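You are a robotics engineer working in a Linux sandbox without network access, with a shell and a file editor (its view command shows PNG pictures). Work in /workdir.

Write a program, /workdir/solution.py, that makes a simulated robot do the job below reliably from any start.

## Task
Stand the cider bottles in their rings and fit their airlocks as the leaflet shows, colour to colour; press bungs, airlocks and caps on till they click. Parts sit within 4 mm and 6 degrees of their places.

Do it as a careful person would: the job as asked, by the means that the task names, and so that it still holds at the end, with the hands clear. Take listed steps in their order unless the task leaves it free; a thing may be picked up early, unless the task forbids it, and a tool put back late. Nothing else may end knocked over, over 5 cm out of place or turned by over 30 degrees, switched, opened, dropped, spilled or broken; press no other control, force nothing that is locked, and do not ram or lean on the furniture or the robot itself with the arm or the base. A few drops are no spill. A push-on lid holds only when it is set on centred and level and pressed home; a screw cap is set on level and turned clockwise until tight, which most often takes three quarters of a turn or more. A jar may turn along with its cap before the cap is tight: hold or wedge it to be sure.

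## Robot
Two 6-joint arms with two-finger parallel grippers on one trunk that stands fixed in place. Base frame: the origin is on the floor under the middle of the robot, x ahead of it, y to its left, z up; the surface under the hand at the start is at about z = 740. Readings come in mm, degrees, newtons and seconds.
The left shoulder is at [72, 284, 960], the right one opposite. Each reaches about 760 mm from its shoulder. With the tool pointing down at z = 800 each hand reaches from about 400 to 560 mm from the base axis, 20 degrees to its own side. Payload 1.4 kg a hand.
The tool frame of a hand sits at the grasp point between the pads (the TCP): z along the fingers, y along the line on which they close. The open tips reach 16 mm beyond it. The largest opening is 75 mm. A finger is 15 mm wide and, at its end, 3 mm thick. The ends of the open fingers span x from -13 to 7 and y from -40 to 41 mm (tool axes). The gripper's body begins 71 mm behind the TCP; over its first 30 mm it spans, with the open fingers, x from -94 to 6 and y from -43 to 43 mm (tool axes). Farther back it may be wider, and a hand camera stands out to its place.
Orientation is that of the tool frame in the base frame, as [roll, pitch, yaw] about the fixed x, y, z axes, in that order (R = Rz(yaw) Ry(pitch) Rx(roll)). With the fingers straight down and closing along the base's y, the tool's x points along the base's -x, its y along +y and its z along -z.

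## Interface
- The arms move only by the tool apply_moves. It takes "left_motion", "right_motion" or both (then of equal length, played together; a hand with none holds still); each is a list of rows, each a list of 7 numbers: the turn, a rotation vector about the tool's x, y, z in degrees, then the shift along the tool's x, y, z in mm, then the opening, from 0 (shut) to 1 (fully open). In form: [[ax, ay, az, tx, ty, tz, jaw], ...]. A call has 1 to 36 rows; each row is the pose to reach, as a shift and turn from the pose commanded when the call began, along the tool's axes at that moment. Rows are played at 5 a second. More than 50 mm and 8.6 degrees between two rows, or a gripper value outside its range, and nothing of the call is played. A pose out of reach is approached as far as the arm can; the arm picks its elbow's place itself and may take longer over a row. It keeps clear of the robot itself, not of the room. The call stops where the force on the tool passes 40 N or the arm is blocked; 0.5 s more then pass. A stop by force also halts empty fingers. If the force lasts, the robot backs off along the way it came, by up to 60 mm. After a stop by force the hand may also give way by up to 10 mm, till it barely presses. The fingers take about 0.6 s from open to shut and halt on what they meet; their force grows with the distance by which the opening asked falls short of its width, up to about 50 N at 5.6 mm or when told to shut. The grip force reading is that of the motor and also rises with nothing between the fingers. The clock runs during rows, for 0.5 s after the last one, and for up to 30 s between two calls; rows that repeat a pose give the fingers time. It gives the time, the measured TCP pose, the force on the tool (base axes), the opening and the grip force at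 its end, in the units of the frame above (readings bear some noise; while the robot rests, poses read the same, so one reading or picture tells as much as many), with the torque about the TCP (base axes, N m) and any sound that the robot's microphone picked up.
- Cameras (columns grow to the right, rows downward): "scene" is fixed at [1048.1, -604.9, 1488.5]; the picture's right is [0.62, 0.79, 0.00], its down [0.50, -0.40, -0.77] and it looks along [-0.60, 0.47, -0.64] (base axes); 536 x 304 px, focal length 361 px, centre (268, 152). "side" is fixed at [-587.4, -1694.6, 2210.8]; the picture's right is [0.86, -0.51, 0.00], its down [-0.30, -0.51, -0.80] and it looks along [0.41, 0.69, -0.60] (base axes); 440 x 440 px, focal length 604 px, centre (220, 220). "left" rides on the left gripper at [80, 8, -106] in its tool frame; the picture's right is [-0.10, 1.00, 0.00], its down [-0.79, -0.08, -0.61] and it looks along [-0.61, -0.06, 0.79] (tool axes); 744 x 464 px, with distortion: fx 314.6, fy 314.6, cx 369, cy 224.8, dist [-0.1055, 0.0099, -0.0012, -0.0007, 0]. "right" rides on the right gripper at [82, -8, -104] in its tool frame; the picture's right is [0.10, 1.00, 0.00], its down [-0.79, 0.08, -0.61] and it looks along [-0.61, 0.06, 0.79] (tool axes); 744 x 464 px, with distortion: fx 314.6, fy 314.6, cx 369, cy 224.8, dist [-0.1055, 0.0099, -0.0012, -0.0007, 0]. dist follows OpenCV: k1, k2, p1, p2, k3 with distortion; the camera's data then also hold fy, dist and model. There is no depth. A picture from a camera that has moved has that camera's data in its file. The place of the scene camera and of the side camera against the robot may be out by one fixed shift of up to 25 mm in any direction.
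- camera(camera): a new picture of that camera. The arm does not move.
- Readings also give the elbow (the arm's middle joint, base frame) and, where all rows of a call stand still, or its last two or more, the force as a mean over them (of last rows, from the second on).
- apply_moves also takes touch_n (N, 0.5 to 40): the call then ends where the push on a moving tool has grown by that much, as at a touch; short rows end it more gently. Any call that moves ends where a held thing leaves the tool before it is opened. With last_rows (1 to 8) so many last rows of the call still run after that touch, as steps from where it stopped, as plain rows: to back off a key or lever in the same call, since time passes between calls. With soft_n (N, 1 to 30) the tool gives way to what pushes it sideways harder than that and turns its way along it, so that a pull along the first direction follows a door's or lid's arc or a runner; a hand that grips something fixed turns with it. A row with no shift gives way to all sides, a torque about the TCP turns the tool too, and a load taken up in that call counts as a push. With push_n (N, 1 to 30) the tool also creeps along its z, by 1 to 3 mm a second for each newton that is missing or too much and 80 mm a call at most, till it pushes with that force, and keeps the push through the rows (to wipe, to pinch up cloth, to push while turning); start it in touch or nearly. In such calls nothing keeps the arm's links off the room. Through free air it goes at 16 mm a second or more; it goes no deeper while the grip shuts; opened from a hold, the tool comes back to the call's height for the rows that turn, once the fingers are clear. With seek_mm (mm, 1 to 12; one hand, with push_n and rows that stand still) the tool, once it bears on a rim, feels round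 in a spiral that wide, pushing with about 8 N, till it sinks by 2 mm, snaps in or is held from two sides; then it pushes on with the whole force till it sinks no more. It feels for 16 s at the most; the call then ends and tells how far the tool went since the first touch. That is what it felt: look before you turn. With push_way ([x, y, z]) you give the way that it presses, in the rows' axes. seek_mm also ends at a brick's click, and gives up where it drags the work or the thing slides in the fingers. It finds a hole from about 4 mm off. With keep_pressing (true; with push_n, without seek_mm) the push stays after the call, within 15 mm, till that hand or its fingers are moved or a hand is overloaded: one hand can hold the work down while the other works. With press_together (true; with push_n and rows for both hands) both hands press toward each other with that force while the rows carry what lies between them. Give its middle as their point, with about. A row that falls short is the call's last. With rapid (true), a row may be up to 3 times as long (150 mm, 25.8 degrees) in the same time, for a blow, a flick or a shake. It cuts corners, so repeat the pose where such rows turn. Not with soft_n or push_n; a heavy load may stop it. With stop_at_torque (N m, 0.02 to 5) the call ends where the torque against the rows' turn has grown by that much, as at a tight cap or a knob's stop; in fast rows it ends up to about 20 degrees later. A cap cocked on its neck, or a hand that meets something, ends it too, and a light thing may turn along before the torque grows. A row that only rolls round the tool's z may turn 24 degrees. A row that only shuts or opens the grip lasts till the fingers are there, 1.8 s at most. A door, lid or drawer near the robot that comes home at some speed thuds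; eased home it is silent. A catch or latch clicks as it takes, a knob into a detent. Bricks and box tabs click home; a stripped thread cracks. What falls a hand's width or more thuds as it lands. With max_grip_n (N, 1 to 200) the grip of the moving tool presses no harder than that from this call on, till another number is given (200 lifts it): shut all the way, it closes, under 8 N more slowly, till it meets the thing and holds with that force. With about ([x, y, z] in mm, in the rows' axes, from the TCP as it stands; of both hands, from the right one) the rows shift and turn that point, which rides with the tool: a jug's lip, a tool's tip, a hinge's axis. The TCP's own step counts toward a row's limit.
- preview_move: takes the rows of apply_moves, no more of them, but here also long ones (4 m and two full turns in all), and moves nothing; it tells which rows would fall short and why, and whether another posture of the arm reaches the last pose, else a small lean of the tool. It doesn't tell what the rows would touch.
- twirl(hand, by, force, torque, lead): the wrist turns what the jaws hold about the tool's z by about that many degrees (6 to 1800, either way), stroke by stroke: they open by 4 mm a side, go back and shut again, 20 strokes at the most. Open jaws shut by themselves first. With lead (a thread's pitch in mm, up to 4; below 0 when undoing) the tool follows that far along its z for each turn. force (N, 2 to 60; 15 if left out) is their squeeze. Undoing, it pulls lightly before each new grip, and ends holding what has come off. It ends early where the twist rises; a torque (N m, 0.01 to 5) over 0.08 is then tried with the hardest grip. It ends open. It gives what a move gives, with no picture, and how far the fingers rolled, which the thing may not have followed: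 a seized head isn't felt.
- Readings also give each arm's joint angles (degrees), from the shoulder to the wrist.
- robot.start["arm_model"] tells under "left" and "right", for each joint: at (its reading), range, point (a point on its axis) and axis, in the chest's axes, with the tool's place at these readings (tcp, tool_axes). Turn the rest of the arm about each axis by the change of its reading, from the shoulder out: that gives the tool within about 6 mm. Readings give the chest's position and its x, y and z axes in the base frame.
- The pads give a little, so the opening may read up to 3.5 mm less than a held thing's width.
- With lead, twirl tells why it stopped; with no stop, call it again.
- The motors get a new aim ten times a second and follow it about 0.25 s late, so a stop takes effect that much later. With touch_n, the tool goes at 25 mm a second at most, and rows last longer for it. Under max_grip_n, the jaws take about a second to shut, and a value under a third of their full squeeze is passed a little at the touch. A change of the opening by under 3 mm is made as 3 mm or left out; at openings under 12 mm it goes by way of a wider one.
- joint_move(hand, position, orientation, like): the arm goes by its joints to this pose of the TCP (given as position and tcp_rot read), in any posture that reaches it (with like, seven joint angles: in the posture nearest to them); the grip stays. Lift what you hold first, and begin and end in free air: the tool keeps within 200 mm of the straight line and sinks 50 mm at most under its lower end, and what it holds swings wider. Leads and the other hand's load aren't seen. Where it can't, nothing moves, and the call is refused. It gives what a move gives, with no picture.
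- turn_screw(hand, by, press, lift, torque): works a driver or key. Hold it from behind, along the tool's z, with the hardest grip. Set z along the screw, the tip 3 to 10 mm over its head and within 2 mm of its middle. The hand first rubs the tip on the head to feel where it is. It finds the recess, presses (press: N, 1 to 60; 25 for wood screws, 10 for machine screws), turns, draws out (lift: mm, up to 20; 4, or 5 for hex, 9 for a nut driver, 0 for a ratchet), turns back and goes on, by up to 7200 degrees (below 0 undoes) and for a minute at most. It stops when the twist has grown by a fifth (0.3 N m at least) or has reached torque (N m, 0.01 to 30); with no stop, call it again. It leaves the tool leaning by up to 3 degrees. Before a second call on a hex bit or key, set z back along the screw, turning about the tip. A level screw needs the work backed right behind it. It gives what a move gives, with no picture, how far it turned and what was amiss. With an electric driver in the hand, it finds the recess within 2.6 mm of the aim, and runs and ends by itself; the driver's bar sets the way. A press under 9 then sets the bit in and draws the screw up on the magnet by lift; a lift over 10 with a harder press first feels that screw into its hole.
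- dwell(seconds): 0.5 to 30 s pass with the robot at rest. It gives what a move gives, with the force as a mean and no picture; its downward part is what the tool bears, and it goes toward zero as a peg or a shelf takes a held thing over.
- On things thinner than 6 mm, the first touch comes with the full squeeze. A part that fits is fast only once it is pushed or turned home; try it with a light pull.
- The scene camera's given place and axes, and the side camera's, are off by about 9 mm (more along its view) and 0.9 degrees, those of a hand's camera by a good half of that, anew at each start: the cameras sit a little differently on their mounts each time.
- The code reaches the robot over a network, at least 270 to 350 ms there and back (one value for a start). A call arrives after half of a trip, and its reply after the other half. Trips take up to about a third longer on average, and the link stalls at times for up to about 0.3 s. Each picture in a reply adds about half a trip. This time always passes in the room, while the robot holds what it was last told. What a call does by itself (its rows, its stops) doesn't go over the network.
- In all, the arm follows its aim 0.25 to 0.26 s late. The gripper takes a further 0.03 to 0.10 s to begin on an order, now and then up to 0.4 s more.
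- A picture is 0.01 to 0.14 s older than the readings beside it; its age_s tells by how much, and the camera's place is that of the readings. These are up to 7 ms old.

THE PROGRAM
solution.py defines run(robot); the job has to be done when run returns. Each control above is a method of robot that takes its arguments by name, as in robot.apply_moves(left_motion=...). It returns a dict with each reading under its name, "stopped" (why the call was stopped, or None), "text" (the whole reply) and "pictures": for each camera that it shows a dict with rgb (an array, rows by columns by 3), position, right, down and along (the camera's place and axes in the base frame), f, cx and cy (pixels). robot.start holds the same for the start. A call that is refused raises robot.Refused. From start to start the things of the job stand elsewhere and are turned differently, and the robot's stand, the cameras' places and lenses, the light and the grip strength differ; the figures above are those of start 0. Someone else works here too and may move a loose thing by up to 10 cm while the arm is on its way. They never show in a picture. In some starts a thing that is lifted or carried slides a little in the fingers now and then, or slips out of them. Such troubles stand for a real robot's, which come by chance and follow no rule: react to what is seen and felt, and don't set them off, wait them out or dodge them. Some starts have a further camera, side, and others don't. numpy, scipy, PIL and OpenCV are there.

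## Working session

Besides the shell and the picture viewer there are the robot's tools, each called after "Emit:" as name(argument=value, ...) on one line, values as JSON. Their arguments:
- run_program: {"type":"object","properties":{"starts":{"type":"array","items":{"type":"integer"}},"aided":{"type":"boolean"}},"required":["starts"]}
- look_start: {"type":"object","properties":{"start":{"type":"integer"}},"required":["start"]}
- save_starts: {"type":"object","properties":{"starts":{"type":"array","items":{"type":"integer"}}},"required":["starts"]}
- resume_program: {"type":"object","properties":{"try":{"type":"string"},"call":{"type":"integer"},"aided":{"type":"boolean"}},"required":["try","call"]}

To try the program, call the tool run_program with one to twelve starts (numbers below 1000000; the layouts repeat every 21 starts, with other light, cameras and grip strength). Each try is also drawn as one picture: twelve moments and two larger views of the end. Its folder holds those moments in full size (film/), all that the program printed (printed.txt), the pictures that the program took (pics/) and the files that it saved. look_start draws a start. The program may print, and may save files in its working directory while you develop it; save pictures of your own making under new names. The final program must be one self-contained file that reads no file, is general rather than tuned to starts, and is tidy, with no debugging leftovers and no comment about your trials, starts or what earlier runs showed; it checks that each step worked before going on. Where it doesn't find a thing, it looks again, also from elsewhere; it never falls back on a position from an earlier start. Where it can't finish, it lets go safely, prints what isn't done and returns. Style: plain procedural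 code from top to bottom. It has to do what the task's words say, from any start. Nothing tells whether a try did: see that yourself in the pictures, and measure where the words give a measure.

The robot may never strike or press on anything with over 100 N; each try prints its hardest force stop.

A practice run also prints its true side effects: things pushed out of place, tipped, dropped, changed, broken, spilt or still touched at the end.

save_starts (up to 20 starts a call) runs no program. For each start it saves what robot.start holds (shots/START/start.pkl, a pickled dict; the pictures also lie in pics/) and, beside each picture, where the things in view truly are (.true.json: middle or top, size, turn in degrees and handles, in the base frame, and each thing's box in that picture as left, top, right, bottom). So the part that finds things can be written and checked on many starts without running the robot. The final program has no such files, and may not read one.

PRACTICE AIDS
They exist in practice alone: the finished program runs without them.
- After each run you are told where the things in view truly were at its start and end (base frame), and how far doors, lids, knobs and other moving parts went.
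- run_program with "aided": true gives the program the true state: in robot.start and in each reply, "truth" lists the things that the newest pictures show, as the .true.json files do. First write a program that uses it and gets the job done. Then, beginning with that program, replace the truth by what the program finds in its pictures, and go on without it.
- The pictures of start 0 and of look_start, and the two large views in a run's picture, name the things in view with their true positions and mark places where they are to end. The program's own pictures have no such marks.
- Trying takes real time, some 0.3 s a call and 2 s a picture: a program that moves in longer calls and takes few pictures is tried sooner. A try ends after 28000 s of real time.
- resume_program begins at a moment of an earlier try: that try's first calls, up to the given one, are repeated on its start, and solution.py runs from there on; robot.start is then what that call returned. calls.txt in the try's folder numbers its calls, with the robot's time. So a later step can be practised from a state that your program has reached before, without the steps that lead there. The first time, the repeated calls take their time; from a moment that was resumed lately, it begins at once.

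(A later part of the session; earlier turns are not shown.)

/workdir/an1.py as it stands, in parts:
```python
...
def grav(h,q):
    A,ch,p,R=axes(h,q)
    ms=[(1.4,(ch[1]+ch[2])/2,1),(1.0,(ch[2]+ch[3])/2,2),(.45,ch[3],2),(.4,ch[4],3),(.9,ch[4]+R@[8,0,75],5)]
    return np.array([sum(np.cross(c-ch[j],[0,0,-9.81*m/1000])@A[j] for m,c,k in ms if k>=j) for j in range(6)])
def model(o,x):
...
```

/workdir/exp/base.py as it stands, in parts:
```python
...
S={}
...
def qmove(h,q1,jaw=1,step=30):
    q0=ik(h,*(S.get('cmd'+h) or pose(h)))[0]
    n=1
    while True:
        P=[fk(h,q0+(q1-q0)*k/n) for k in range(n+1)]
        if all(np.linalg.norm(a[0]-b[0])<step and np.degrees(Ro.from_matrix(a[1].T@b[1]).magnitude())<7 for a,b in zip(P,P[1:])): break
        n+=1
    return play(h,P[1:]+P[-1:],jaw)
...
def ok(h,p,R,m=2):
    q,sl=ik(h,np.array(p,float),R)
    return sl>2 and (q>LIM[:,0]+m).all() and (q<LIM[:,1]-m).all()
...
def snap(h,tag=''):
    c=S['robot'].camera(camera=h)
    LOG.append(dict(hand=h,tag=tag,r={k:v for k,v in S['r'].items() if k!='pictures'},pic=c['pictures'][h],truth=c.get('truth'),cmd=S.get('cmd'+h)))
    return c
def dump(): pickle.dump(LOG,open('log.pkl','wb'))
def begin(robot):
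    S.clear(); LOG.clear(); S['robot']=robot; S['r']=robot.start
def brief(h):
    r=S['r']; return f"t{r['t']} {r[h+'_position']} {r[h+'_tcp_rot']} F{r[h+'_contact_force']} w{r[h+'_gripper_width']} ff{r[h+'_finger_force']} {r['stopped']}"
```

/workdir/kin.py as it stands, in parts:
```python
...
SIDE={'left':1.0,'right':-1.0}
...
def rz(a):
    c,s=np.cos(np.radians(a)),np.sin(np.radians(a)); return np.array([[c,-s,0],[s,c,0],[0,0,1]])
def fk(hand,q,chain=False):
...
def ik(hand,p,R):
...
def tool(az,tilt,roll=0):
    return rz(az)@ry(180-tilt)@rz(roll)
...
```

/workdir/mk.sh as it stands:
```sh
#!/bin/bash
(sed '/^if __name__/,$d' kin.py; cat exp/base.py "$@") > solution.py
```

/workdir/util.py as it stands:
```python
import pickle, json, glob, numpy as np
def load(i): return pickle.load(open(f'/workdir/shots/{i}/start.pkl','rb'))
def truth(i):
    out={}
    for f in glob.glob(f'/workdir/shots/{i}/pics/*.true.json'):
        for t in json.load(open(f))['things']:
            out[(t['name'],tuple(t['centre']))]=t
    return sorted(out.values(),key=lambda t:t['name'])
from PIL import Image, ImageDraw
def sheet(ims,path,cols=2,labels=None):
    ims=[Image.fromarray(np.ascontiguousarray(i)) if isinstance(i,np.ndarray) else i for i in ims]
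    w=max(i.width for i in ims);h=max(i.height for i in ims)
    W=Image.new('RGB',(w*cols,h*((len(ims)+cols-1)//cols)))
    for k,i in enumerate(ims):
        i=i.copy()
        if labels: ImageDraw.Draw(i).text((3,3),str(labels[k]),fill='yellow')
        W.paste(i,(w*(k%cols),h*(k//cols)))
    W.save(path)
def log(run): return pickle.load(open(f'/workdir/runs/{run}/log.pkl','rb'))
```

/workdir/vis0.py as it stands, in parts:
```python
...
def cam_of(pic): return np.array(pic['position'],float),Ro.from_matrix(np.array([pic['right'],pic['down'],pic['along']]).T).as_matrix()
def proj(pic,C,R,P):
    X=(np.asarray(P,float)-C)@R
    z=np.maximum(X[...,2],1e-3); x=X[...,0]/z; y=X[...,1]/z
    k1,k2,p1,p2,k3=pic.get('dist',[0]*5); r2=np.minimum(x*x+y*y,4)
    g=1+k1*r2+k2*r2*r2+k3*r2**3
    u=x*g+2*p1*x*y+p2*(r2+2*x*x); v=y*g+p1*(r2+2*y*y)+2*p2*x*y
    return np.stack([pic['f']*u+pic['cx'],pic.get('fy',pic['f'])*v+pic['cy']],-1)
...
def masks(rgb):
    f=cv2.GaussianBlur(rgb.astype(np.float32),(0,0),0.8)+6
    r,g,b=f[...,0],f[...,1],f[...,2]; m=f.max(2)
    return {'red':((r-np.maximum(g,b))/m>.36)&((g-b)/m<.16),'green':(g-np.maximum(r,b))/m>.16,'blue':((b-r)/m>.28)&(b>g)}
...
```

```bash
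cd /workdir; cat > an2.py <<'E'
from vis0 import *
np.set_printoptions(precision=2,suppress=True,linewidth=200)
D=pickle.load(open('cams.pkl','rb'))
exec(open('an1.py').read().split('import sys')[0].split("'rb'))")[1])
def run_fit(O,h,use,show=False):
    # linear model about the read pose, re-linearised
    names=['off']*6+['camp']*3+['camr']*3+['grav']*5+['baser']*2+['basep']*3+['f','c','c','k1','edge']+['play']*6+['dir']*6
    sig=np.array([3]*6+[4]*3+[.6]*3+[.3,.3,1,1,1]+[1,1,5,5,5]+[.01,3,3,.01,.3]+[.5]*12)*np.array([1 if n in use else 1e-6 for n in names])
    n=len(sig); no=6*2; nr=6*len(O)
    def res(o,x,dq,dp):
        x=x.copy(); g=o.setdefault('g',grav(h,o['q'])); x[:6]+=dq+x[27:33]*np.tanh(g/.05)+x[33:39]*o['dir']
        C,R=model(o,x); pic=dict(o['pic']); pic['f']*=1+x[22]; pic['fy']*=1+x[22]; pic['cx']+=x[23]; pic['cy']+=x[24]; pic['dist']=pic['dist']+[x[25],0,0,0,0]
        P=o['P']+np.c_[dp.reshape(6,2),np.zeros(6)][o['I']]
        return ((proj(pic,C,R,P)-o['U'])*o['N']).sum(1)+x[26]
    sq=.3 if 'rand' in use else 1e-6
    z=np.zeros(n+no+nr); S=np.r_[sig,[.3]*no,[sq]*nr]
    for it in range(3):
        H=np.eye(len(z)); b=-z.copy(); rr=[]
        for k,o in enumerate(O):
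            idx=np.r_[np.arange(n+no),n+no+6*k+np.arange(6)]
            f=lambda v:res(o,v[:n],v[n+no:],v[n:n+no])
            v=z[idx]*S[idx]; r=f(v); J=np.stack([(f(v+np.eye(len(v))[i]*S[idx][i]*.01)-r)/.01 if S[idx][i]>1e-5 else 0*r for i in range(len(v))],1)
            w=1/(1+(r/(1 if it else 30))**2)/1.0
            H[np.ix_(idx,idx)]+=J.T@(J*w[:,None]); b[idx]-=J.T@(w*r); rr.append(r)
        z+=np.linalg.solve(H,b)
    x=z*S; rr=np.concatenate(rr)
    print('   rms %.2f'%rr.std(),' '.join(f"{u}{x[:n][np.array(names)==u]}" for u in use if u in names), 'rand',x[n+no:].reshape(-1,6).std(0))
    if show:
        for k,o in enumerate(O): print(o['q'],o['dir'],o['g'],x[n+no+6*k:][:6])
for run,L in D.items():
    full=log(run)
    for h in SIDE:
        O=[o for o in L if o['h']==h]; qs=[np.delete(l['r'][h+'_joint angles'],2) for l in full if l['hand']==h]
        for o in O:
            k=[i for i,q in enumerate(qs) if (q==o['q']).all()][0]; o['dir']=np.sign(qs[k]-(qs[k-1] if k else [0,0,60,70,90,0]))
        print(run,h)
        run_fit(O,h,['off','camp','camr','edge','grav','f','c','k1'])
        run_fit(O,h,['off','camp','camr','edge','grav','play','dir'])
        run_fit(O,h,['off','camp','camr','edge','grav','rand'],run=='005_start21' and h=='left')
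E
time OMP_NUM_THREADS=1 python3 an2.py
```

```text
005_start0 left
   rms 1.30 off[ 1.24  1.44  0.08  2.17  1.39 -0.25] camp[ 5.17  5.71 -5.7 ] camr[-0.06 -0.89 -0.43] edge[-0.23] grav[ 0.   -0.06  0.07 -0.18 -2.34] f[-0.01] c[1.96 2.22] k1[-0.] rand [0. 0. 0. 0. 0. 0.]
   rms 1.23 off[ 1.26  0.46  0.67  2.08  1.48 -0.15] camp[ 6.08  5.43 -3.88] camr[ 0.15 -0.32 -0.29] edge[-0.26] grav[ 0.03 -0.1   0.39 -0.35  0.02] play[ 0.    0.02  0.03  0.06  0.19 -0.28] dir[ 0.1  -0.01 -0.02 -0.    0.03  0.14] rand [0. 0. 0. 0. 0. 0.]
   rms 0.28 off[ 1.42  0.96 -0.06  2.69  1.57  0.21] camp[ 4.65  2.75 -2.39] camr[-0.12 -0.29 -0.09] edge[-0.3] grav[ 0.01 -0.08  0.25  0.62  0.05] rand [0.11 0.09 0.11 0.13 0.1  0.08]
005_start0 right
   rms 0.52 off[ 0.72 -0.99 -1.33 -0.31  1.46 -0.2 ] camp[-1.08  1.62 -9.9 ] camr[0.46 0.32 0.13] edge[-0.15] grav[ 0.07  0.3   0.3   0.73 -1.01] f[-0.] c[-1.55 -4.09] k1[0.] rand [0. 0. 0. 0. 0. 0.]
   rms 0.46 off[ 0.7  -0.76  0.24 -0.78  1.43 -0.05] camp[ -1.52   2.64 -14.19] camr[ 0.37 -0.15 -0.06] edge[-0.15] grav[0.07 0.07 0.15 0.02 0.  ] play[ 0.   -0.02  0.    0.09  0.09 -0.03] dir[-0.01 -0.05 -0.01  0.01  0.06 -0.03] rand [0. 0. 0. 0. 0. 0.]
   rms 0.28 off[ 0.6  -0.92  0.21 -1.35  1.31  0.25] camp[ -1.58   1.9  -16.36] camr[ 0.31 -0.23 -0.09] edge[-0.16] grav[ 0.07  0.19  0.06 -0.43  0.14] rand [0.12 0.07 0.09 0.07 0.1  0.08]
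005_start21 left
   rms 1.17 off[ 1.13  1.91 -1.09  2.7   1.34  0.09] camp[5.84 2.29 0.85] camr[ 0.3  -0.56 -0.39] edge[-0.24] grav[-0.02  0.05 -0.24 -0.21 -2.69] f[-0.01] c[0.94 0.5 ] k1[-0.] rand [0. 0. 0. 0. 0. 0.]
   rms 1.06 off[ 1.18  0.73 -0.84  2.73  1.49  0.07] camp[6.69 2.62 3.12] camr[ 0.41 -0.24 -0.23] edge[-0.26] grav[ 0.02  0.06  0.09  0.02 -0.06] play[ 0.    0.03 -0.02  0.07  0.16 -0.35] dir[ 0.11 -0.01 -0.02  0.01  0.01  0.15] rand [0. 0. 0. 0. 0. 0.]
   rms 0.28 off[1.23 1.1  0.12 2.4  1.48 0.32] camp[5.45 1.05 2.14] camr[ 0.21 -0.25 -0.02] edge[-0.28] grav[ 0.01 -0.1   0.29  0.41  0.01] rand [0.1  0.1  0.1  0.11 0.09 0.09]
[ 32.9  -1.7 103.7  53.7  69.9 -43.8] [ 1. -1.  1. -1. -1. -1.] [ 0.    5.9   6.17  0.6  -0.17 -0.  ] [ 0.2   0.07 -0.03 -0.05 -0.07 -0.09]
[36.  21.4 80.2 37.3 66.2 56.7] [ 1.  1. -1. -1. -1.  1.] [ 0.    9.8   6.54  0.97 -0.24  0.05] [-0.04 -0.06 -0.06 -0.03  0.01 -0.01]
[ 51.3  52.   36.9  80.4  73.1 -11.8] [ 1.  1. -1.  1.  1. -1.] [ 0.   12.65  5.61  0.23 -0.18  0.02] [ 0.13  0.15 -0.04 -0.08 -0.25 -0.13]
[41.5 56.9 27.8 62.9 77.1 -2.3] [-1.  1. -1. -1.  1.  1.] [ 0.   13.54  6.05  0.79 -0.12  0.01] [ 0.06 -0.14 -0.01  0.12  0.05  0.  ]
[40.5 53.7 20.8 74.2 82.9  6. ] [-1. -1. -1.  1.  1.  1.] [ 0.   12.83  5.63  0.77 -0.08  0.01] [-0.13 -0.12  0.    0.09  0.16  0.09]
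[ 36.2   6.5  92.5  37.4  81.  -95.7] [-1. -1.  1. -1. -1. -1.] [ 0.    7.67  6.66  1.11 -0.02 -0.05] [-0.07 -0.02 -0.05 -0.04  0.09 -0.02]
[ 33.9  30.7  54.1  65.9  83.1 -97.6] [-1. -1.  1. -1.  1. -1.] [ 0.   10.62  6.06  0.8  -0.01 -0.04] [ 0.01 -0.08 -0.11 -0.07  0.08 -0.06]
[ 53.7  12.4  78.1  55.8 104.5  -7.3] [ 1. -1.  1. -1.  1.  1.] [ 0.    8.16  6.24  0.82  0.15 -0.02] [ 0.05 -0.06  0.   -0.09  0.03  0.08]
[ 40.  -13.5 100.   62.   75.8 -44.1] [-1. -1.  1.  1. -1. -1.] [ 0.    4.02  6.11  0.79 -0.1  -0.02] [ 0.06 -0.02  0.03 -0.03 -0.11  0.07]
[ 36.3  55.7  21.8  77.6  76.2 -51.2] [-1.  1. -1.  1.  1. -1.] [ 0.   13.01  5.63  0.63 -0.09 -0.01] [-0.15  0.35  0.41  0.45  0.04  0.01]
[ 36.4  57.6  24.9  78.1  73.1 -34.6] [ 1.  1.  1.  1. -1.  1.] [ 0.   13.21  5.66  0.47 -0.15  0.  ] [ 0.09 -0.06  0.02  0.09  0.02 -0.03]
[36.7 12.1 90.4 35.  56.6 54.2] [-1. -1. -1.  1. -1. -1.] [ 0.    8.4   6.53  0.96 -0.3   0.06] [-0.23  0.05 -0.    0.    0.13  0.1 ]
[36.1 56.5 30.3 77.4 68.4 13.6] [-1.  1. -1.  1.  1. -1.] [ 0.   13.13  5.68  0.36 -0.25  0.03] [-0.17 -0.05 -0.07  0.02  0.   -0.18]
[ 27.6  15.6  77.   62.6  67.  -39.9] [-1. -1.  1. -1. -1. -1.] [ 0.    8.47  6.07  0.61 -0.2   0.  ] [ 0.04 -0.03 -0.03  0.01  0.11 -0.1 ]
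[29.4 46.1 28.7 81.6 61.9 39.2] [ 1.  1. -1.  1. -1.  1.] [ 0.   11.86  5.42  0.55 -0.32  0.04] [-0.08 -0.02 -0.08 -0.1  -0.04 -0.1 ]
[ 25.4  24.7  76.7  58.6  62.3 -68.5] [-1. -1.  1. -1.  1. -1.] [ 0.    9.81  6.07  0.51 -0.23 -0.01] [ 0.04  0.03 -0.05 -0.01  0.08 -0.13]
[ 52.6  16.4  78.1  54.5  91.4 -48.2] [ 1. -1.  1. -1.  1.  1.] [ 0.    8.8   6.28  0.79  0.06 -0.03] [ 0.02 -0.03  0.04  0.05 -0.    0.03]
[54.3 22.6 76.1 48.6 67.   6.5] [ 1.  1. -1. -1. -1.  1.] [ 0.    9.76  6.32  0.78 -0.22  0.03] [ 0.13  0.11  0.11  0.08 -0.11  0.14]
[ 32.1  -0.8  98.2  58.3  64.3 -69.8] [-1. -1.  1.  1. -1. -1.] [ 0.    6.03  6.16  0.62 -0.21 -0.02] [ 0.08  0.05  0.04 -0.05 -0.1   0.04]
[ 52.8  13.3  81.6  55.2  94.7 -48.9] [ 1.  1. -1. -1.  1.  1.] [ 0.    8.31  6.26  0.76  0.09 -0.03] [ 0.01 -0.1   0.02  0.01  0.01  0.07]
[48.3 16.4 81.9 57.2 82.9 63.6] [-1.  1.  1.  1. -1.  1.] [ 0.    8.7   6.17  0.63 -0.13  0.03] [-0.03  0.02 -0.07 -0.08 -0.04  0.09]
[ 56.9  32.4  44.9  73.5 101.5  16.8] [ 1.  1. -1.  1.  1. -1.] [ 0.   10.49  5.7   0.72  0.1  -0.  ] [ 0.04 -0.1  -0.03 -0.11  0.    0.06]
[48.2 19.  73.4 58.7 83.5 37.7] [-1. -1.  1. -1. -1.  1.] [ 0.    9.09  6.18  0.72 -0.1   0.03] [-0.07  0.03 -0.   -0.06 -0.03  0.1 ]
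[33.   7.1 84.7 67.8 69.9  0.1] [-1. -1.  1.  1. -1. -1.] [ 0.    7.03  5.93  0.48 -0.21  0.02] [ 0.04  0.04 -0.03 -0.08 -0.03 -0.02]
005_start21 right
   rms 0.57 off[ 0.66 -0.92 -0.95 -0.44  1.51 -0.02] camp[ 1.83  4.01 -1.8 ] camr[ 0.28  0.09 -0.22] edge[-0.1] grav[0.06 0.24 0.14 0.46 0.59] f[0.] c[-1.17 -2.72] k1[0.] rand [0. 0. 0. 0. 0. 0.]
   rms 0.53 off[ 0.64 -0.82 -0.13 -0.69  1.49  0.03] camp[ 1.06  4.95 -3.25] camr[ 0.22 -0.25 -0.28] edge[-0.1] grav[ 0.06  0.12 -0.02  0.05  0.15] play[ 0.   -0.02 -0.    0.08  0.07  0.12] dir[ 0.02 -0.01  0.01 -0.    0.06 -0.03] rand [0. 0. 0. 0. 0. 0.]
   rms 0.39 off[ 0.39 -1.1   0.92 -1.78  1.26  0.04] camp[ 0.61  4.55 -6.47] camr[ 0.15 -0.31 -0.21] edge[-0.13] grav[ 0.06  0.14  0.05 -0.8   0.2 ] rand [0.12 0.05 0.09 0.08 0.1  0.09]
005_start42 left
   rms 0.88 off[ 1.19  1.47 -1.    2.7   1.3  -0.49] camp[-2.08  2.71 -6.7 ] camr[ 0.16 -0.34 -0.3 ] edge[-0.29] grav[-0.    0.09 -0.28 -0.18 -2.73] f[-0.01] c[2.18 1.55] k1[-0.01] rand [0. 0. 0. 0. 0. 0.]
   rms 0.73 off[ 1.16  0.78 -0.64  2.57  1.35 -0.36] camp[-1.39  2.88 -5.39] camr[ 0.44  0.15 -0.19] edge[-0.34] grav[ 0.02  0.05  0.06 -0.14  0.05] play[ 0.    0.03 -0.01  0.08  0.12 -0.42] dir[ 0.1   0.01 -0.01 -0.01  0.04  0.09] rand [0. 0. 0. 0. 0. 0.]
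   rms 0.31 off[ 1.34  0.99 -0.03  2.55  1.54  0.08] camp[-3.1   0.94 -3.52] camr[ 0.16  0.19 -0.05] edge[-0.36] grav[-0.01 -0.04  0.2   0.5   0.05] rand [0.1  0.06 0.07 0.09 0.08 0.07]
005_start42 right
   rms 0.55 off[ 0.76 -1.13 -1.34 -0.31  1.44 -0.61] camp[4.6  3.67 0.06] camr[-0.06 -0.06  0.05] edge[-0.09] grav[0.07 0.31 0.22 0.77 0.13] f[0.] c[-0.65 -3.16] k1[0.] rand [0. 0. 0. 0. 0. 0.]
   rms 0.50 off[ 0.74 -1.03 -0.89 -0.56  1.42 -0.37] camp[ 3.64  3.99 -1.55] camr[-0.09 -0.44 -0.17] edge[-0.09] grav[0.08 0.26 0.01 0.52 0.15] play[ 0.   -0.03 -0.03  0.08  0.02  0.07] dir[ 0.02  0.    0.02  0.01  0.08 -0.04] rand [0. 0. 0. 0. 0. 0.]
   rms 0.37 off[ 0.59 -0.98  0.79 -1.72  1.27 -0.14] camp[ 3.45  3.86 -6.39] camr[-0.11 -0.5  -0.2 ] edge[-0.07] grav[ 0.05  0.16  0.09 -0.65  0.14] rand [0.1  0.06 0.09 0.08 0.09 0.08]
005_start3 left
   rms 0.79 off[ 0.5   0.03  0.59  0.74 -0.13  0.97] camp[-1.29 -3.29  4.13] camr[-1.14  0.43  0.39] edge[-0.07] grav[ 0.02 -0.06  0.58  0.34 -1.35] f[-0.01] c[ 1.38 -4.29] k1[-0.] rand [0. 0. 0. 0. 0. 0.]
   rms 0.65 off[ 0.48  0.47 -0.34  0.76 -0.08  1.04] camp[ 1.1  -3.58 -1.24] camr[-0.9  -0.25  0.47] edge[-0.09] grav[ 0.02  0.04  0.4  -0.14 -0.05] play[ 0.    0.02  0.01  0.04  0.14 -0.01] dir[ 0.06 -0.05  0.    0.02 -0.07  0.02] rand [0. 0. 0. 0. 0. 0.]
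   rms 0.26 off[-0.1   0.05 -0.46  0.91 -0.93  1.21] camp[ 0.11 -3.85 -0.21] camr[-0.94 -0.32  0.24] edge[-0.1] grav[ 0.04  0.08  0.28 -0.46 -0.06] rand [0.1  0.07 0.1  0.05 0.14 0.16]
005_start3 right
   rms 0.58 off[ 0.39 -1.3   2.97 -1.47  1.33  2.2 ] camp[-7.96 -2.17  5.56] camr[0.24 0.37 0.12] edge[-0.15] grav[ 0.05 -0.25  0.34 -0.09 -1.49] f[-0.02] c[-1.66 -2.79] k1[-0.] rand [0. 0. 0. 0. 0. 0.]
   rms 0.54 off[ 0.44 -1.22  2.35 -1.47  1.34  2.21] camp[-4.32 -1.74 -0.09] camr[0.03 0.   0.07] edge[-0.19] grav[ 0.06 -0.17  0.23 -0.29 -0.04] play[ 0.   -0.04  0.06  0.06  0.07 -0.11] dir[-0.09 -0.02 -0.   -0.01 -0.02 -0.06] rand [0. 0. 0. 0. 0. 0.]
   rms 0.30 off[ 0.36 -1.38  2.32 -1.65  1.29  2.07] camp[-3.39 -1.59 -0.53] camr[ 0.04 -0.11  0.15] edge[-0.18] grav[ 0.07 -0.11  0.2  -0.41  0.24] rand [0.11 0.08 0.07 0.11 0.11 0.11]
real	1m26.277s
user	1m25.221s
sys	0m0.295s
```

```bash
cd /workdir; cat > cal21.py <<'E'
# offline calibration of start 21 for the experiments
from vis0 import *
np.set_printoptions(precision=2,suppress=True,linewidth=200)
exec(open('an1.py').read().split('import sys')[0].split("'rb'))")[1])
X={'left':np.r_[1.23,1.1,0.12,2.4,1.48,0.32,5.45,1.05,2.14,0.21,-0.25,-0.02,0.01,-0.1,0.29,0.41,0.01,np.zeros(5)],
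   'right':np.r_[0.64,-0.82,-0.13,-0.69,1.49,0.03,1.06,4.95,-3.25,0.22,-0.25,-0.28,0.06,0.12,-0.02,0.05,0.15,np.zeros(5)]}
def truecam(l):
    h=l['hand']; return model(dict(h=h,q=np.delete(l['r'][h+'_joint angles'],2),pic=l['pic']),X[h])
E
cat > an3.py <<'E'
from cal21 import *
# tray of each layout from the fixed cameras
for i in range(21):
    out=[]
    for j in (i,i+21):
      if j>39: continue
      d=load(j)
      for c in ('scene','side'):
        pic=d['pictures'][c]; C,R=cam_of(pic)
        xs=np.arange(200,800,3.); ys=np.arange(-400,800,3.)
        G=np.stack(np.meshgrid(xs,ys,indexing='ij'),-1); uv=proj(pic,C,R,np.dstack([G,np.full(G.shape[:2],770.)])).astype(np.float32)
        M={k:cv2.remap(m.astype(np.float32),uv[...,0],uv[...,1],1) for k,m in masks(pic['rgb']).items()}
        yy,xx=np.mgrid[-16:17,-16:17]*3.; rr=np.hypot(xx,yy); K=(abs(rr-37)<8)/1.; K=K/K.sum()-(rr<18)/(rr<18).sum()
        F={k:cv2.filter2D(m,-1,K) for k,m in M.items()}
        Sx=F['green']+np.roll(F['red'],-31,1)+np.roll(F['blue'],31,1); a=np.unravel_index(Sx.argmax(),Sx.shape); out.append((round(float(Sx.max()),2),int(xs[a[0]]),int(ys[a[1]])))
    print(i,sorted(out)[::-1][:3],[(t['centre'][:2]) for t in truth(i) if 'rack' in t['name']])
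E
python3 an3.py
cat > exp/e3.py <<'E'
def run(robot):
    begin(robot)
    qmove('left',ik('left',np.array([430,60,1010.]),tool(0,20))[0])
    h='right'
    for p,az,t in (([440,-110,1060],85,62),([440,-100,1020],75,70)):
        R=tool(az,t)
        if ok(h,np.array(p,float),R): qmove(h,ik(h,np.array(p,float),R)[0]); snap(h); snap('left')
        else: print('no',ik(h,np.array(p,float),R))
    qmove('left',ik('left',np.array([430,60,1010.]),tool(0,20))[0],jaw=0); snap('left'); snap(h)
    qmove('left',ik('left',np.array([430,60,1010.]),tool(0,20,-60))[0],jaw=.5); snap('left'); snap(h)
    print(brief('left'))
    for c in ('scene','side'): robot.camera(camera=c)
    dump()
E
./mk.sh exp/e3.py
```

```text
0 [(2.03, 479, -22), (1.66, 476, -79), (0.93, 509, 17)] [[610.0, -350.0]]
1 [(2.15, 479, 101), (1.62, 503, 92), (1.61, 509, 92)] []
2 [(1.82, 488, 293), (1.79, 503, 302), (0.96, 485, 269)] []
3 [(1.7, 491, 110), (1.4, 491, 107), (1.18, 467, 152)] []
4 [(1.08, 296, 464), (0.92, 200, 485), (0.91, 329, 461)] []
5 [(2.16, 455, 233), (1.44, 458, 287), (1.44, 446, 236)] [[560.0, -50.0]]
6 [(1.89, 491, 26), (1.54, 503, 11), (1.33, 512, -10)] [[598.0, -297.0]]
7 [(2.11, 464, 341), (1.96, 425, 332), (1.48, 464, 344)] [[547.0, 46.0]]
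8 [(2.0, 458, 182), (1.66, 482, 194), (1.51, 506, 206)] []
9 [(2.11, 503, 83), (1.81, 494, 86), (1.79, 485, 110)] [[610.0, -200.0]]
10 [(2.29, 452, 365), (1.69, 437, 353), (1.55, 443, 368)] []
11 [(2.3, 539, -46), (1.47, 533, -40), (1.36, 542, -58)] []
12 [(2.01, 497, 95), (1.88, 467, 128), (1.82, 479, 107)] [[589.0, -213.0]]
13 [(1.62, 506, 104), (1.37, 461, 119), (1.05, 491, 116)] []
14 [(2.12, 482, 281), (2.02, 512, 269), (1.86, 500, 302)] [[610.0, 0.0]]
15 [(2.01, 491, -52), (1.9, 512, -49), (1.73, 548, -40)] [[610.0, -350.0]]
16 [(2.08, 497, 179), (1.92, 506, 206), (1.0, 530, 197)] [[610.0, -100.0]]
17 [(2.18, 491, 296), (1.94, 494, 323), (1.72, 500, 305)] [[610.0, 0.0]]
18 [(1.94, 491, 101), (1.64, 521, 77), (1.1, 503, 110)] [[610.0, -200.0]]
19 [(1.81, 512, 320), (0.4, 797, -64)] [[650.0, -4.0]]
20 [(0.92, 509, 32), (0.89, 482, 8)] [[613.0, -329.0]]
```

Emit:
run_program(starts=[21])

```text
start 21: the program ran to its end; ended at 18 s after 15 calls; force stops 0; side effects: none; picture: runs/007_start21/film.png
truly, at the start (base frame, mm): red trial bottle middle [316.0, 210.0, 812.0], turned -42.0 degrees; airlock float middle [316.0, -224.0, 762.0], turned 169.0 degrees; green trial bottle middle [641.0, -34.0, 812.0], turned 47.0 degrees; airlock float middle [488.0, -501.0, 762.0], turned 174.0 degrees; blue trial bottle middle [628.0, 107.0, 812.0], turned 46.0 degrees; airlock float middle [739.0, -301.0, 762.0], turned -62.0 degrees; red bung middle [262.0, -297.0, 753.0], turned -41.0 degrees; red airlock middle [524.0, -539.0, 757.0], turned 75.0 degrees; red airlock cap middle [336.0, -394.0, 747.0], turned -163.0 degrees; green bung middle [321.0, -492.0, 753.0], turned -78.0 degrees; green airlock middle [522.0, -249.0, 757.0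], turned -110.0 degrees; green airlock cap middle [495.0, -595.0, 747.0], turned 54.0 degrees; blue bung middle [532.0, -426.0, 753.0], turned -126.0 degrees; blue airlock middle [599.0, -146.0, 757.0], turned -10.0 degrees; blue airlock cap middle [463.0, -331.0, 747.0], turned 29.0 degrees; airlock rack middle [610.0, -350.0, 755.0], turned -90.0 degrees
truly, at the end (base frame, mm): red trial bottle middle [316.0, 210.0, 812.0], turned -42.0 degrees; airlock float middle [316.0, -224.0, 762.0], turned 169.0 degrees; green trial bottle middle [641.0, -34.0, 812.0], turned 47.0 degrees; airlock float middle [488.0, -501.0, 762.0], turned 174.0 degrees; blue trial bottle middle [628.0, 107.0, 812.0], turned 46.0 degrees; airlock float middle [739.0, -301.0, 762.0], turned -62.0 degrees; red bung middle [262.0, -297.0, 753.0], turned -41.0 degrees; red airlock middle [524.0, -539.0, 757.0], turned 75.0 degrees; red airlock cap middle [336.0, -394.0, 747.0], turned -163.0 degrees; green bung middle [321.0, -492.0, 753.0], turned -78.0 degrees; green airlock middle [522.0, -249.0, 757.0], turned -110.0 degrees; green airlock cap middle [495.0, -595.0, 747.0], turned 54.0 degrees; blue bung middle [532.0, -426.0, 753.0], turned -126.0 degrees; blue airlock middle [599.0, -146.0, 757.0], turned -10.0 degrees; blue airlock cap middle [463.0, -331.0, 747.0], turned 29.0 degrees; airlock rack middle [610.0, -350.0, 755.0], turned -90.0 degrees
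t15.8 [429.4, 60.6, 1009.9] [-162.9, 10.0, -118.9] F[1.0, -1.0, 1.8] w38.1 ff0.0 None
```

```bash
cd /workdir; python3 -c "
from util import *
L=log('007_start21')
print([l['hand'] for l in L])
sheet([L[i]['pic']['rgb'][::-1,::-1] for i in (0,2,4,5,6,7)],'view/a.png',2)
d=load(4)
sheet([Image.fromarray(d['pictures']['side']['rgb']).resize((880,880),Image.LANCZOS),Image.fromarray(d['pictures']['scene']['rgb']).resize((1072,608),Image.LANCZOS).crop((100,0,900,608))],'view/b.png')
"
```

```text
['right', 'left', 'right', 'left', 'left', 'right', 'left', 'right']
```

View /workdir/view/a.png

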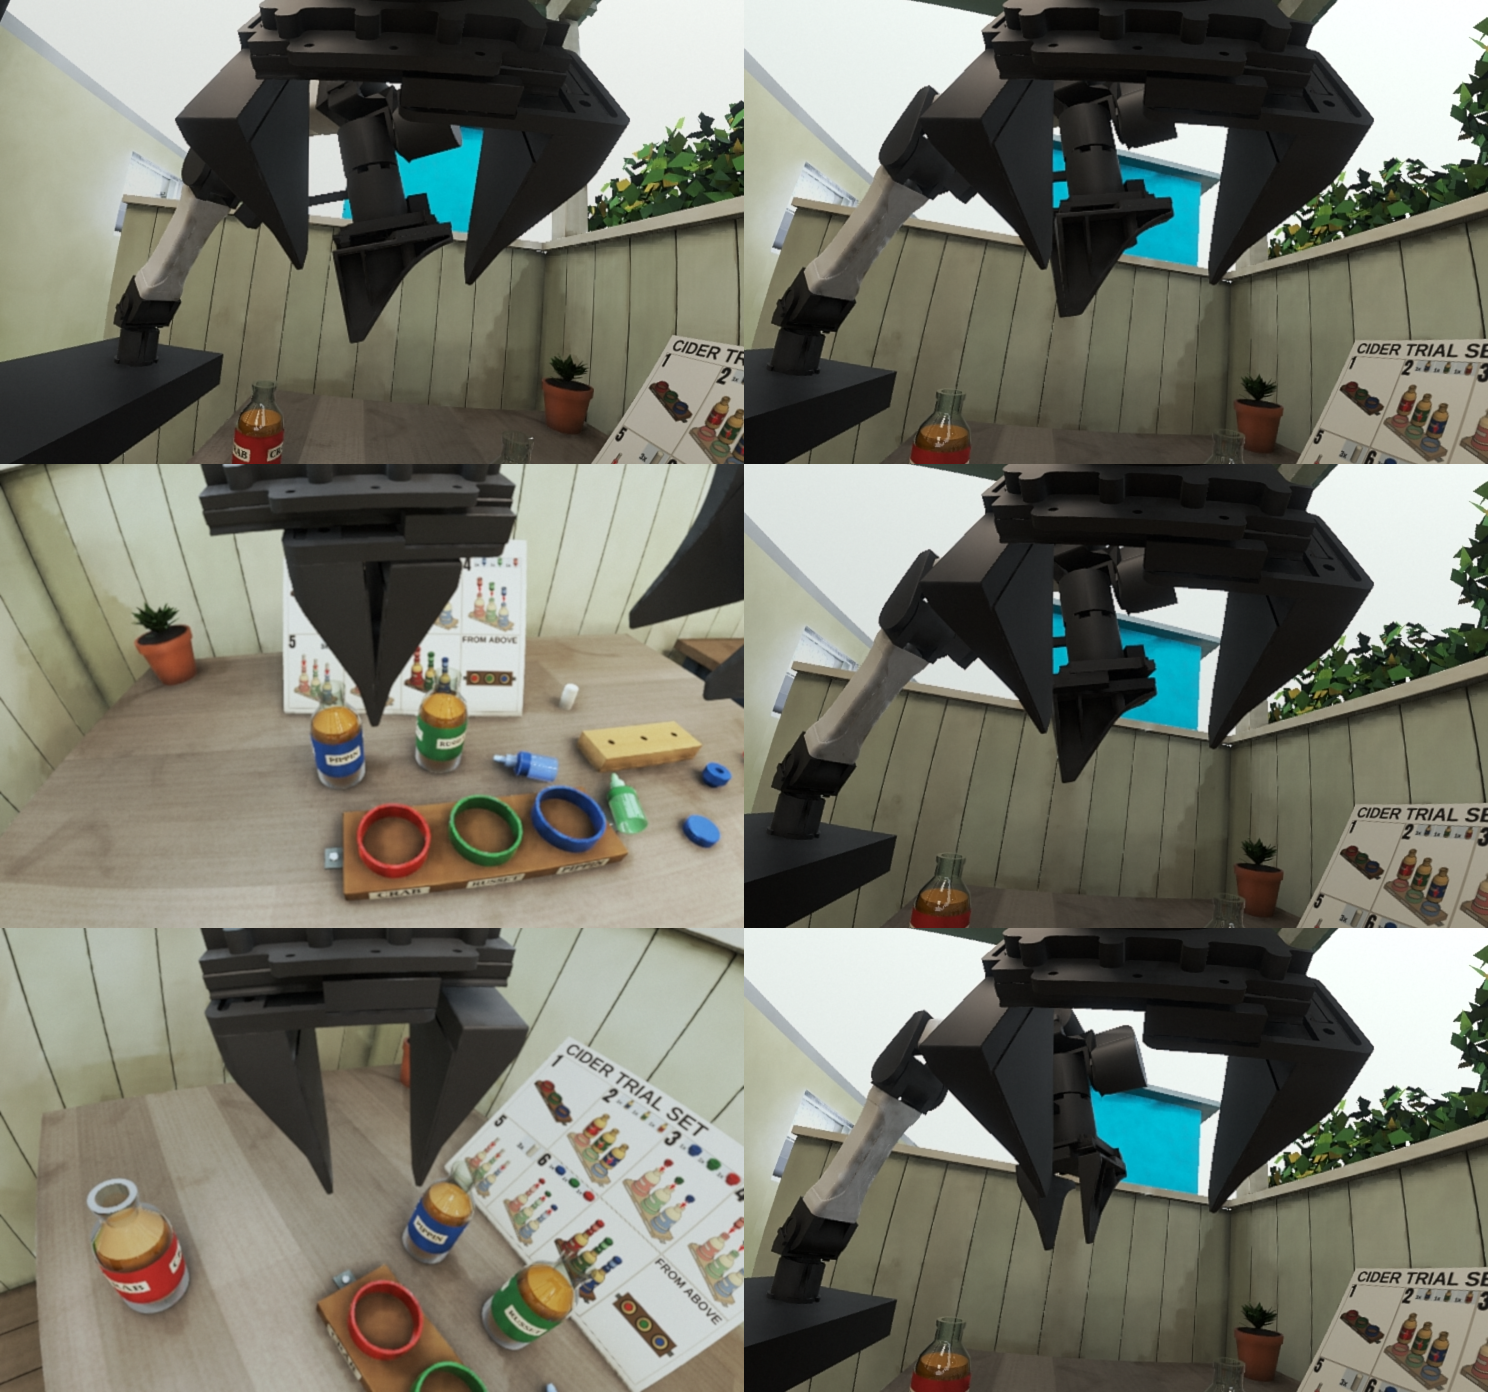

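View /workdir/view/b.png

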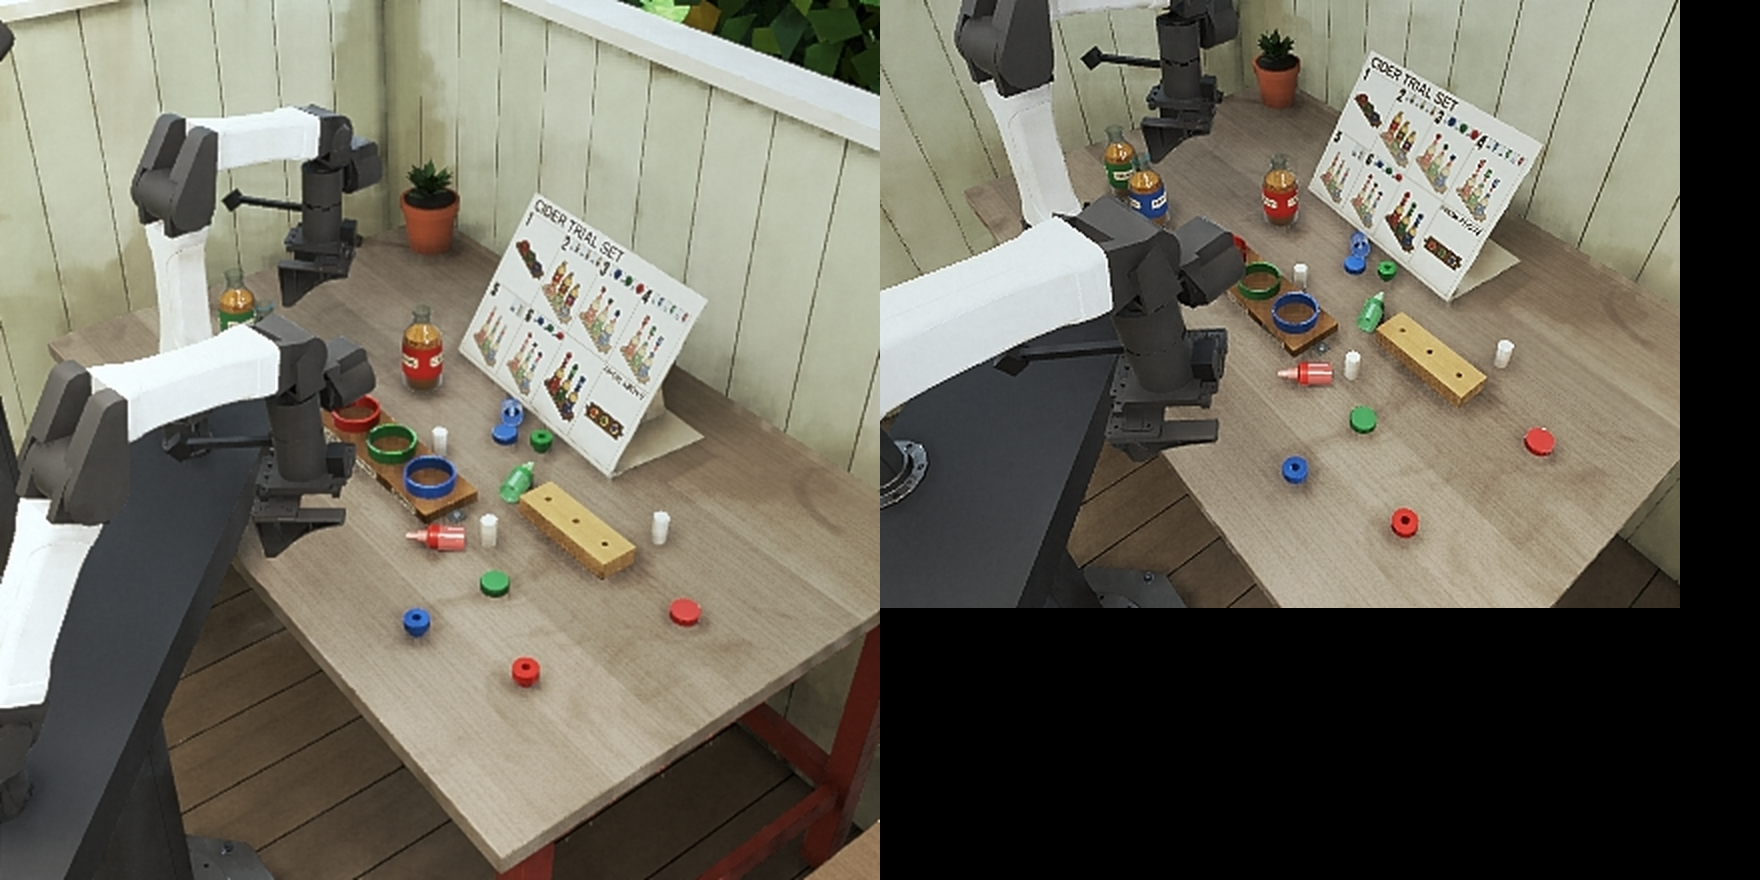

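```bash
cd /workdir; cat > an4.py <<'E'
from cal21 import *
def rect(pic,C,R,o,ax,ay,xr,yr,s,grid=10):
    xs=np.arange(xr[0],xr[1],1/s); ys=np.arange(yr[1],yr[0],-1/s)
    P=o+xs[None,:,None]*np.array(ax)+ys[:,None,None]*np.array(ay); uv=proj(pic,C,R,P).astype(np.float32)
    im=Image.fromarray(cv2.remap(pic['rgb'],uv[...,0],uv[...,1],cv2.INTER_CUBIC)); d=ImageDraw.Draw(im)
    for x in range(int(np.ceil(xr[0]/grid))*grid,xr[1],grid):
        for y in range(int(np.ceil(yr[0]/grid))*grid,yr[1],grid):
            u,v=(x-xr[0])*s,(yr[1]-y)*s; d.ellipse([u-1,v-1,u+1,v+1],fill='red' if x==0 or y==0 else 'yellow')
    for x in range(int(np.ceil(xr[0]/grid))*grid,xr[1],grid*2): d.text(((x-xr[0])*s-6,im.height-12),str(x),fill='cyan')
    for y in range(int(np.ceil(yr[0]/grid))*grid,yr[1],grid*2): d.text((0,(yr[1]-y)*s-5),str(y),fill='cyan')
    return im
def truetool(r,h):
    q=np.delete(r[h+'_joint angles'],2); p,R=fk(h,q); x=X[h].copy(); x[6:12]=0
    return model(dict(h=h,q=q,pic=dict(position=p,right=R[:,0],down=R[:,1],along=R[:,2])),x)
if __name__=='__main__':
    L=log('007_start21'); ims=[]
    l=L[5]; C,R=truecam(l); p,Rt=truetool(l['r'],'left')
    ims.append(rect(l['pic'],C,R,p,-Rt[:,0],-Rt[:,2],(-130,130),(-30,280),2.5))
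    d=load(4); pic=d['pictures']['scene']; C,R=cam_of(pic); p=np.array(d['right_position']); Rt=Ro.from_euler('xyz',d['right_tcp_rot'],degrees=True).as_matrix()
    ims.append(rect(pic,C,R,p,-Rt[:,0],-Rt[:,2],(-130,130),(-30,280),2.5))
    l=L[2]; C,R=truecam(l)
    ims.append(rect(l['pic'],C,R,np.array([0,0,890.]),[1,0,0],[0,1,0],(-30,230),(100,480),2,20))
    sheet(ims,'view/a.png',3)
E
python3 an4.py
```

```text
(no output)
```

View /workdir/view/a.png

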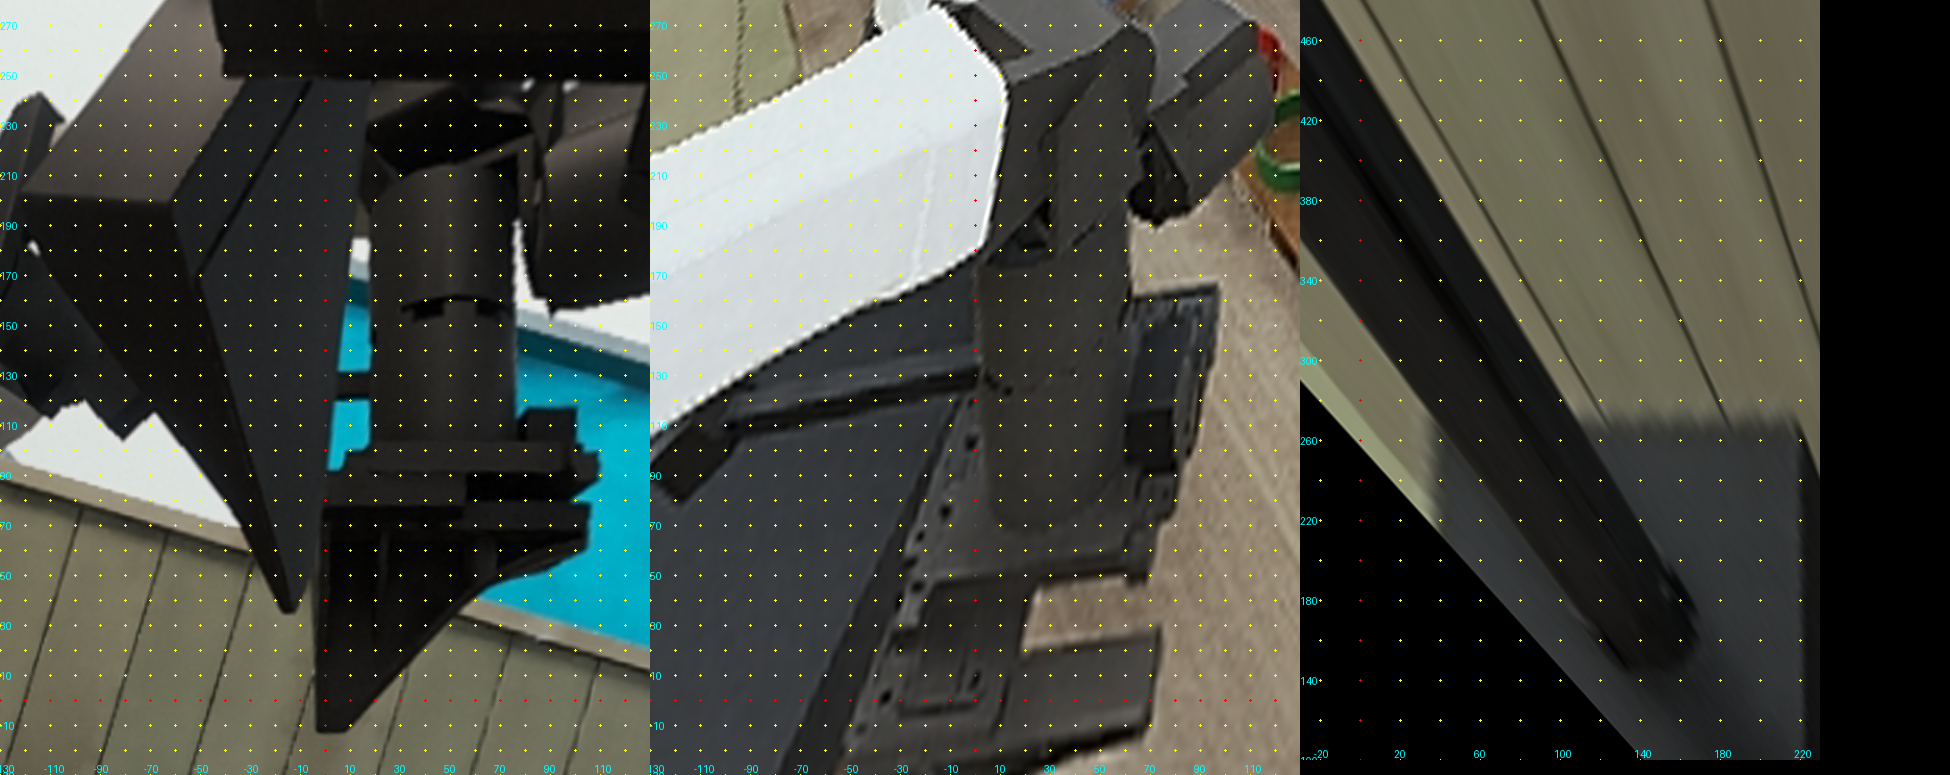

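```bash
cd /workdir; cat > an5.py <<'E'
from an4 import *
L=log('006_start21'); T=truth(0); ims=[]
def side(l,p,xr,yr,s,grid=10):
    C,R=truecam(l); d=p-C; d[2]=0; d/=np.linalg.norm(d)
    return rect(l['pic'],C,R,p,np.cross(d,[0,0,1]),[0,0,1],xr,yr,s,grid)
ims.append(side(L[11],np.array([641,-34,740.]),(-45,45),(30,160),6))
ims.append(side(L[13],np.array([628,107,740.]),(-45,45),(0,155),5))
l=L[6]; C,R=truecam(l); p=np.array([522,-249,757.]); a=-rz(-20)@[1,0,0]; u=np.cross(a,p-C); u/=np.linalg.norm(u)
ims.append(rect(l['pic'],C,R,p,u,a,(-30,30),(-48,48),8))
l=L[10]; C,R=truecam(l)
ims2=[rect(l['pic'],C,R,np.array([0,0,z]),[0,-1,0],[1,0,0],(-120,250),(420,560),3.6) for z in (760,780.)]
sheet(ims,'view/a.png',3)
l=log('007_start21')[4]; C,R=truecam(l); p,Rt=truetool(l['r'],'left')
ims2.append(rect(l['pic'],C,R,p+6*Rt[:,0],Rt[:,1],-Rt[:,2],(-70,70),(-20,100),4))
sheet(ims2,'view/b.png',1)
E
python3 an5.py
```

```text
(no output)
```

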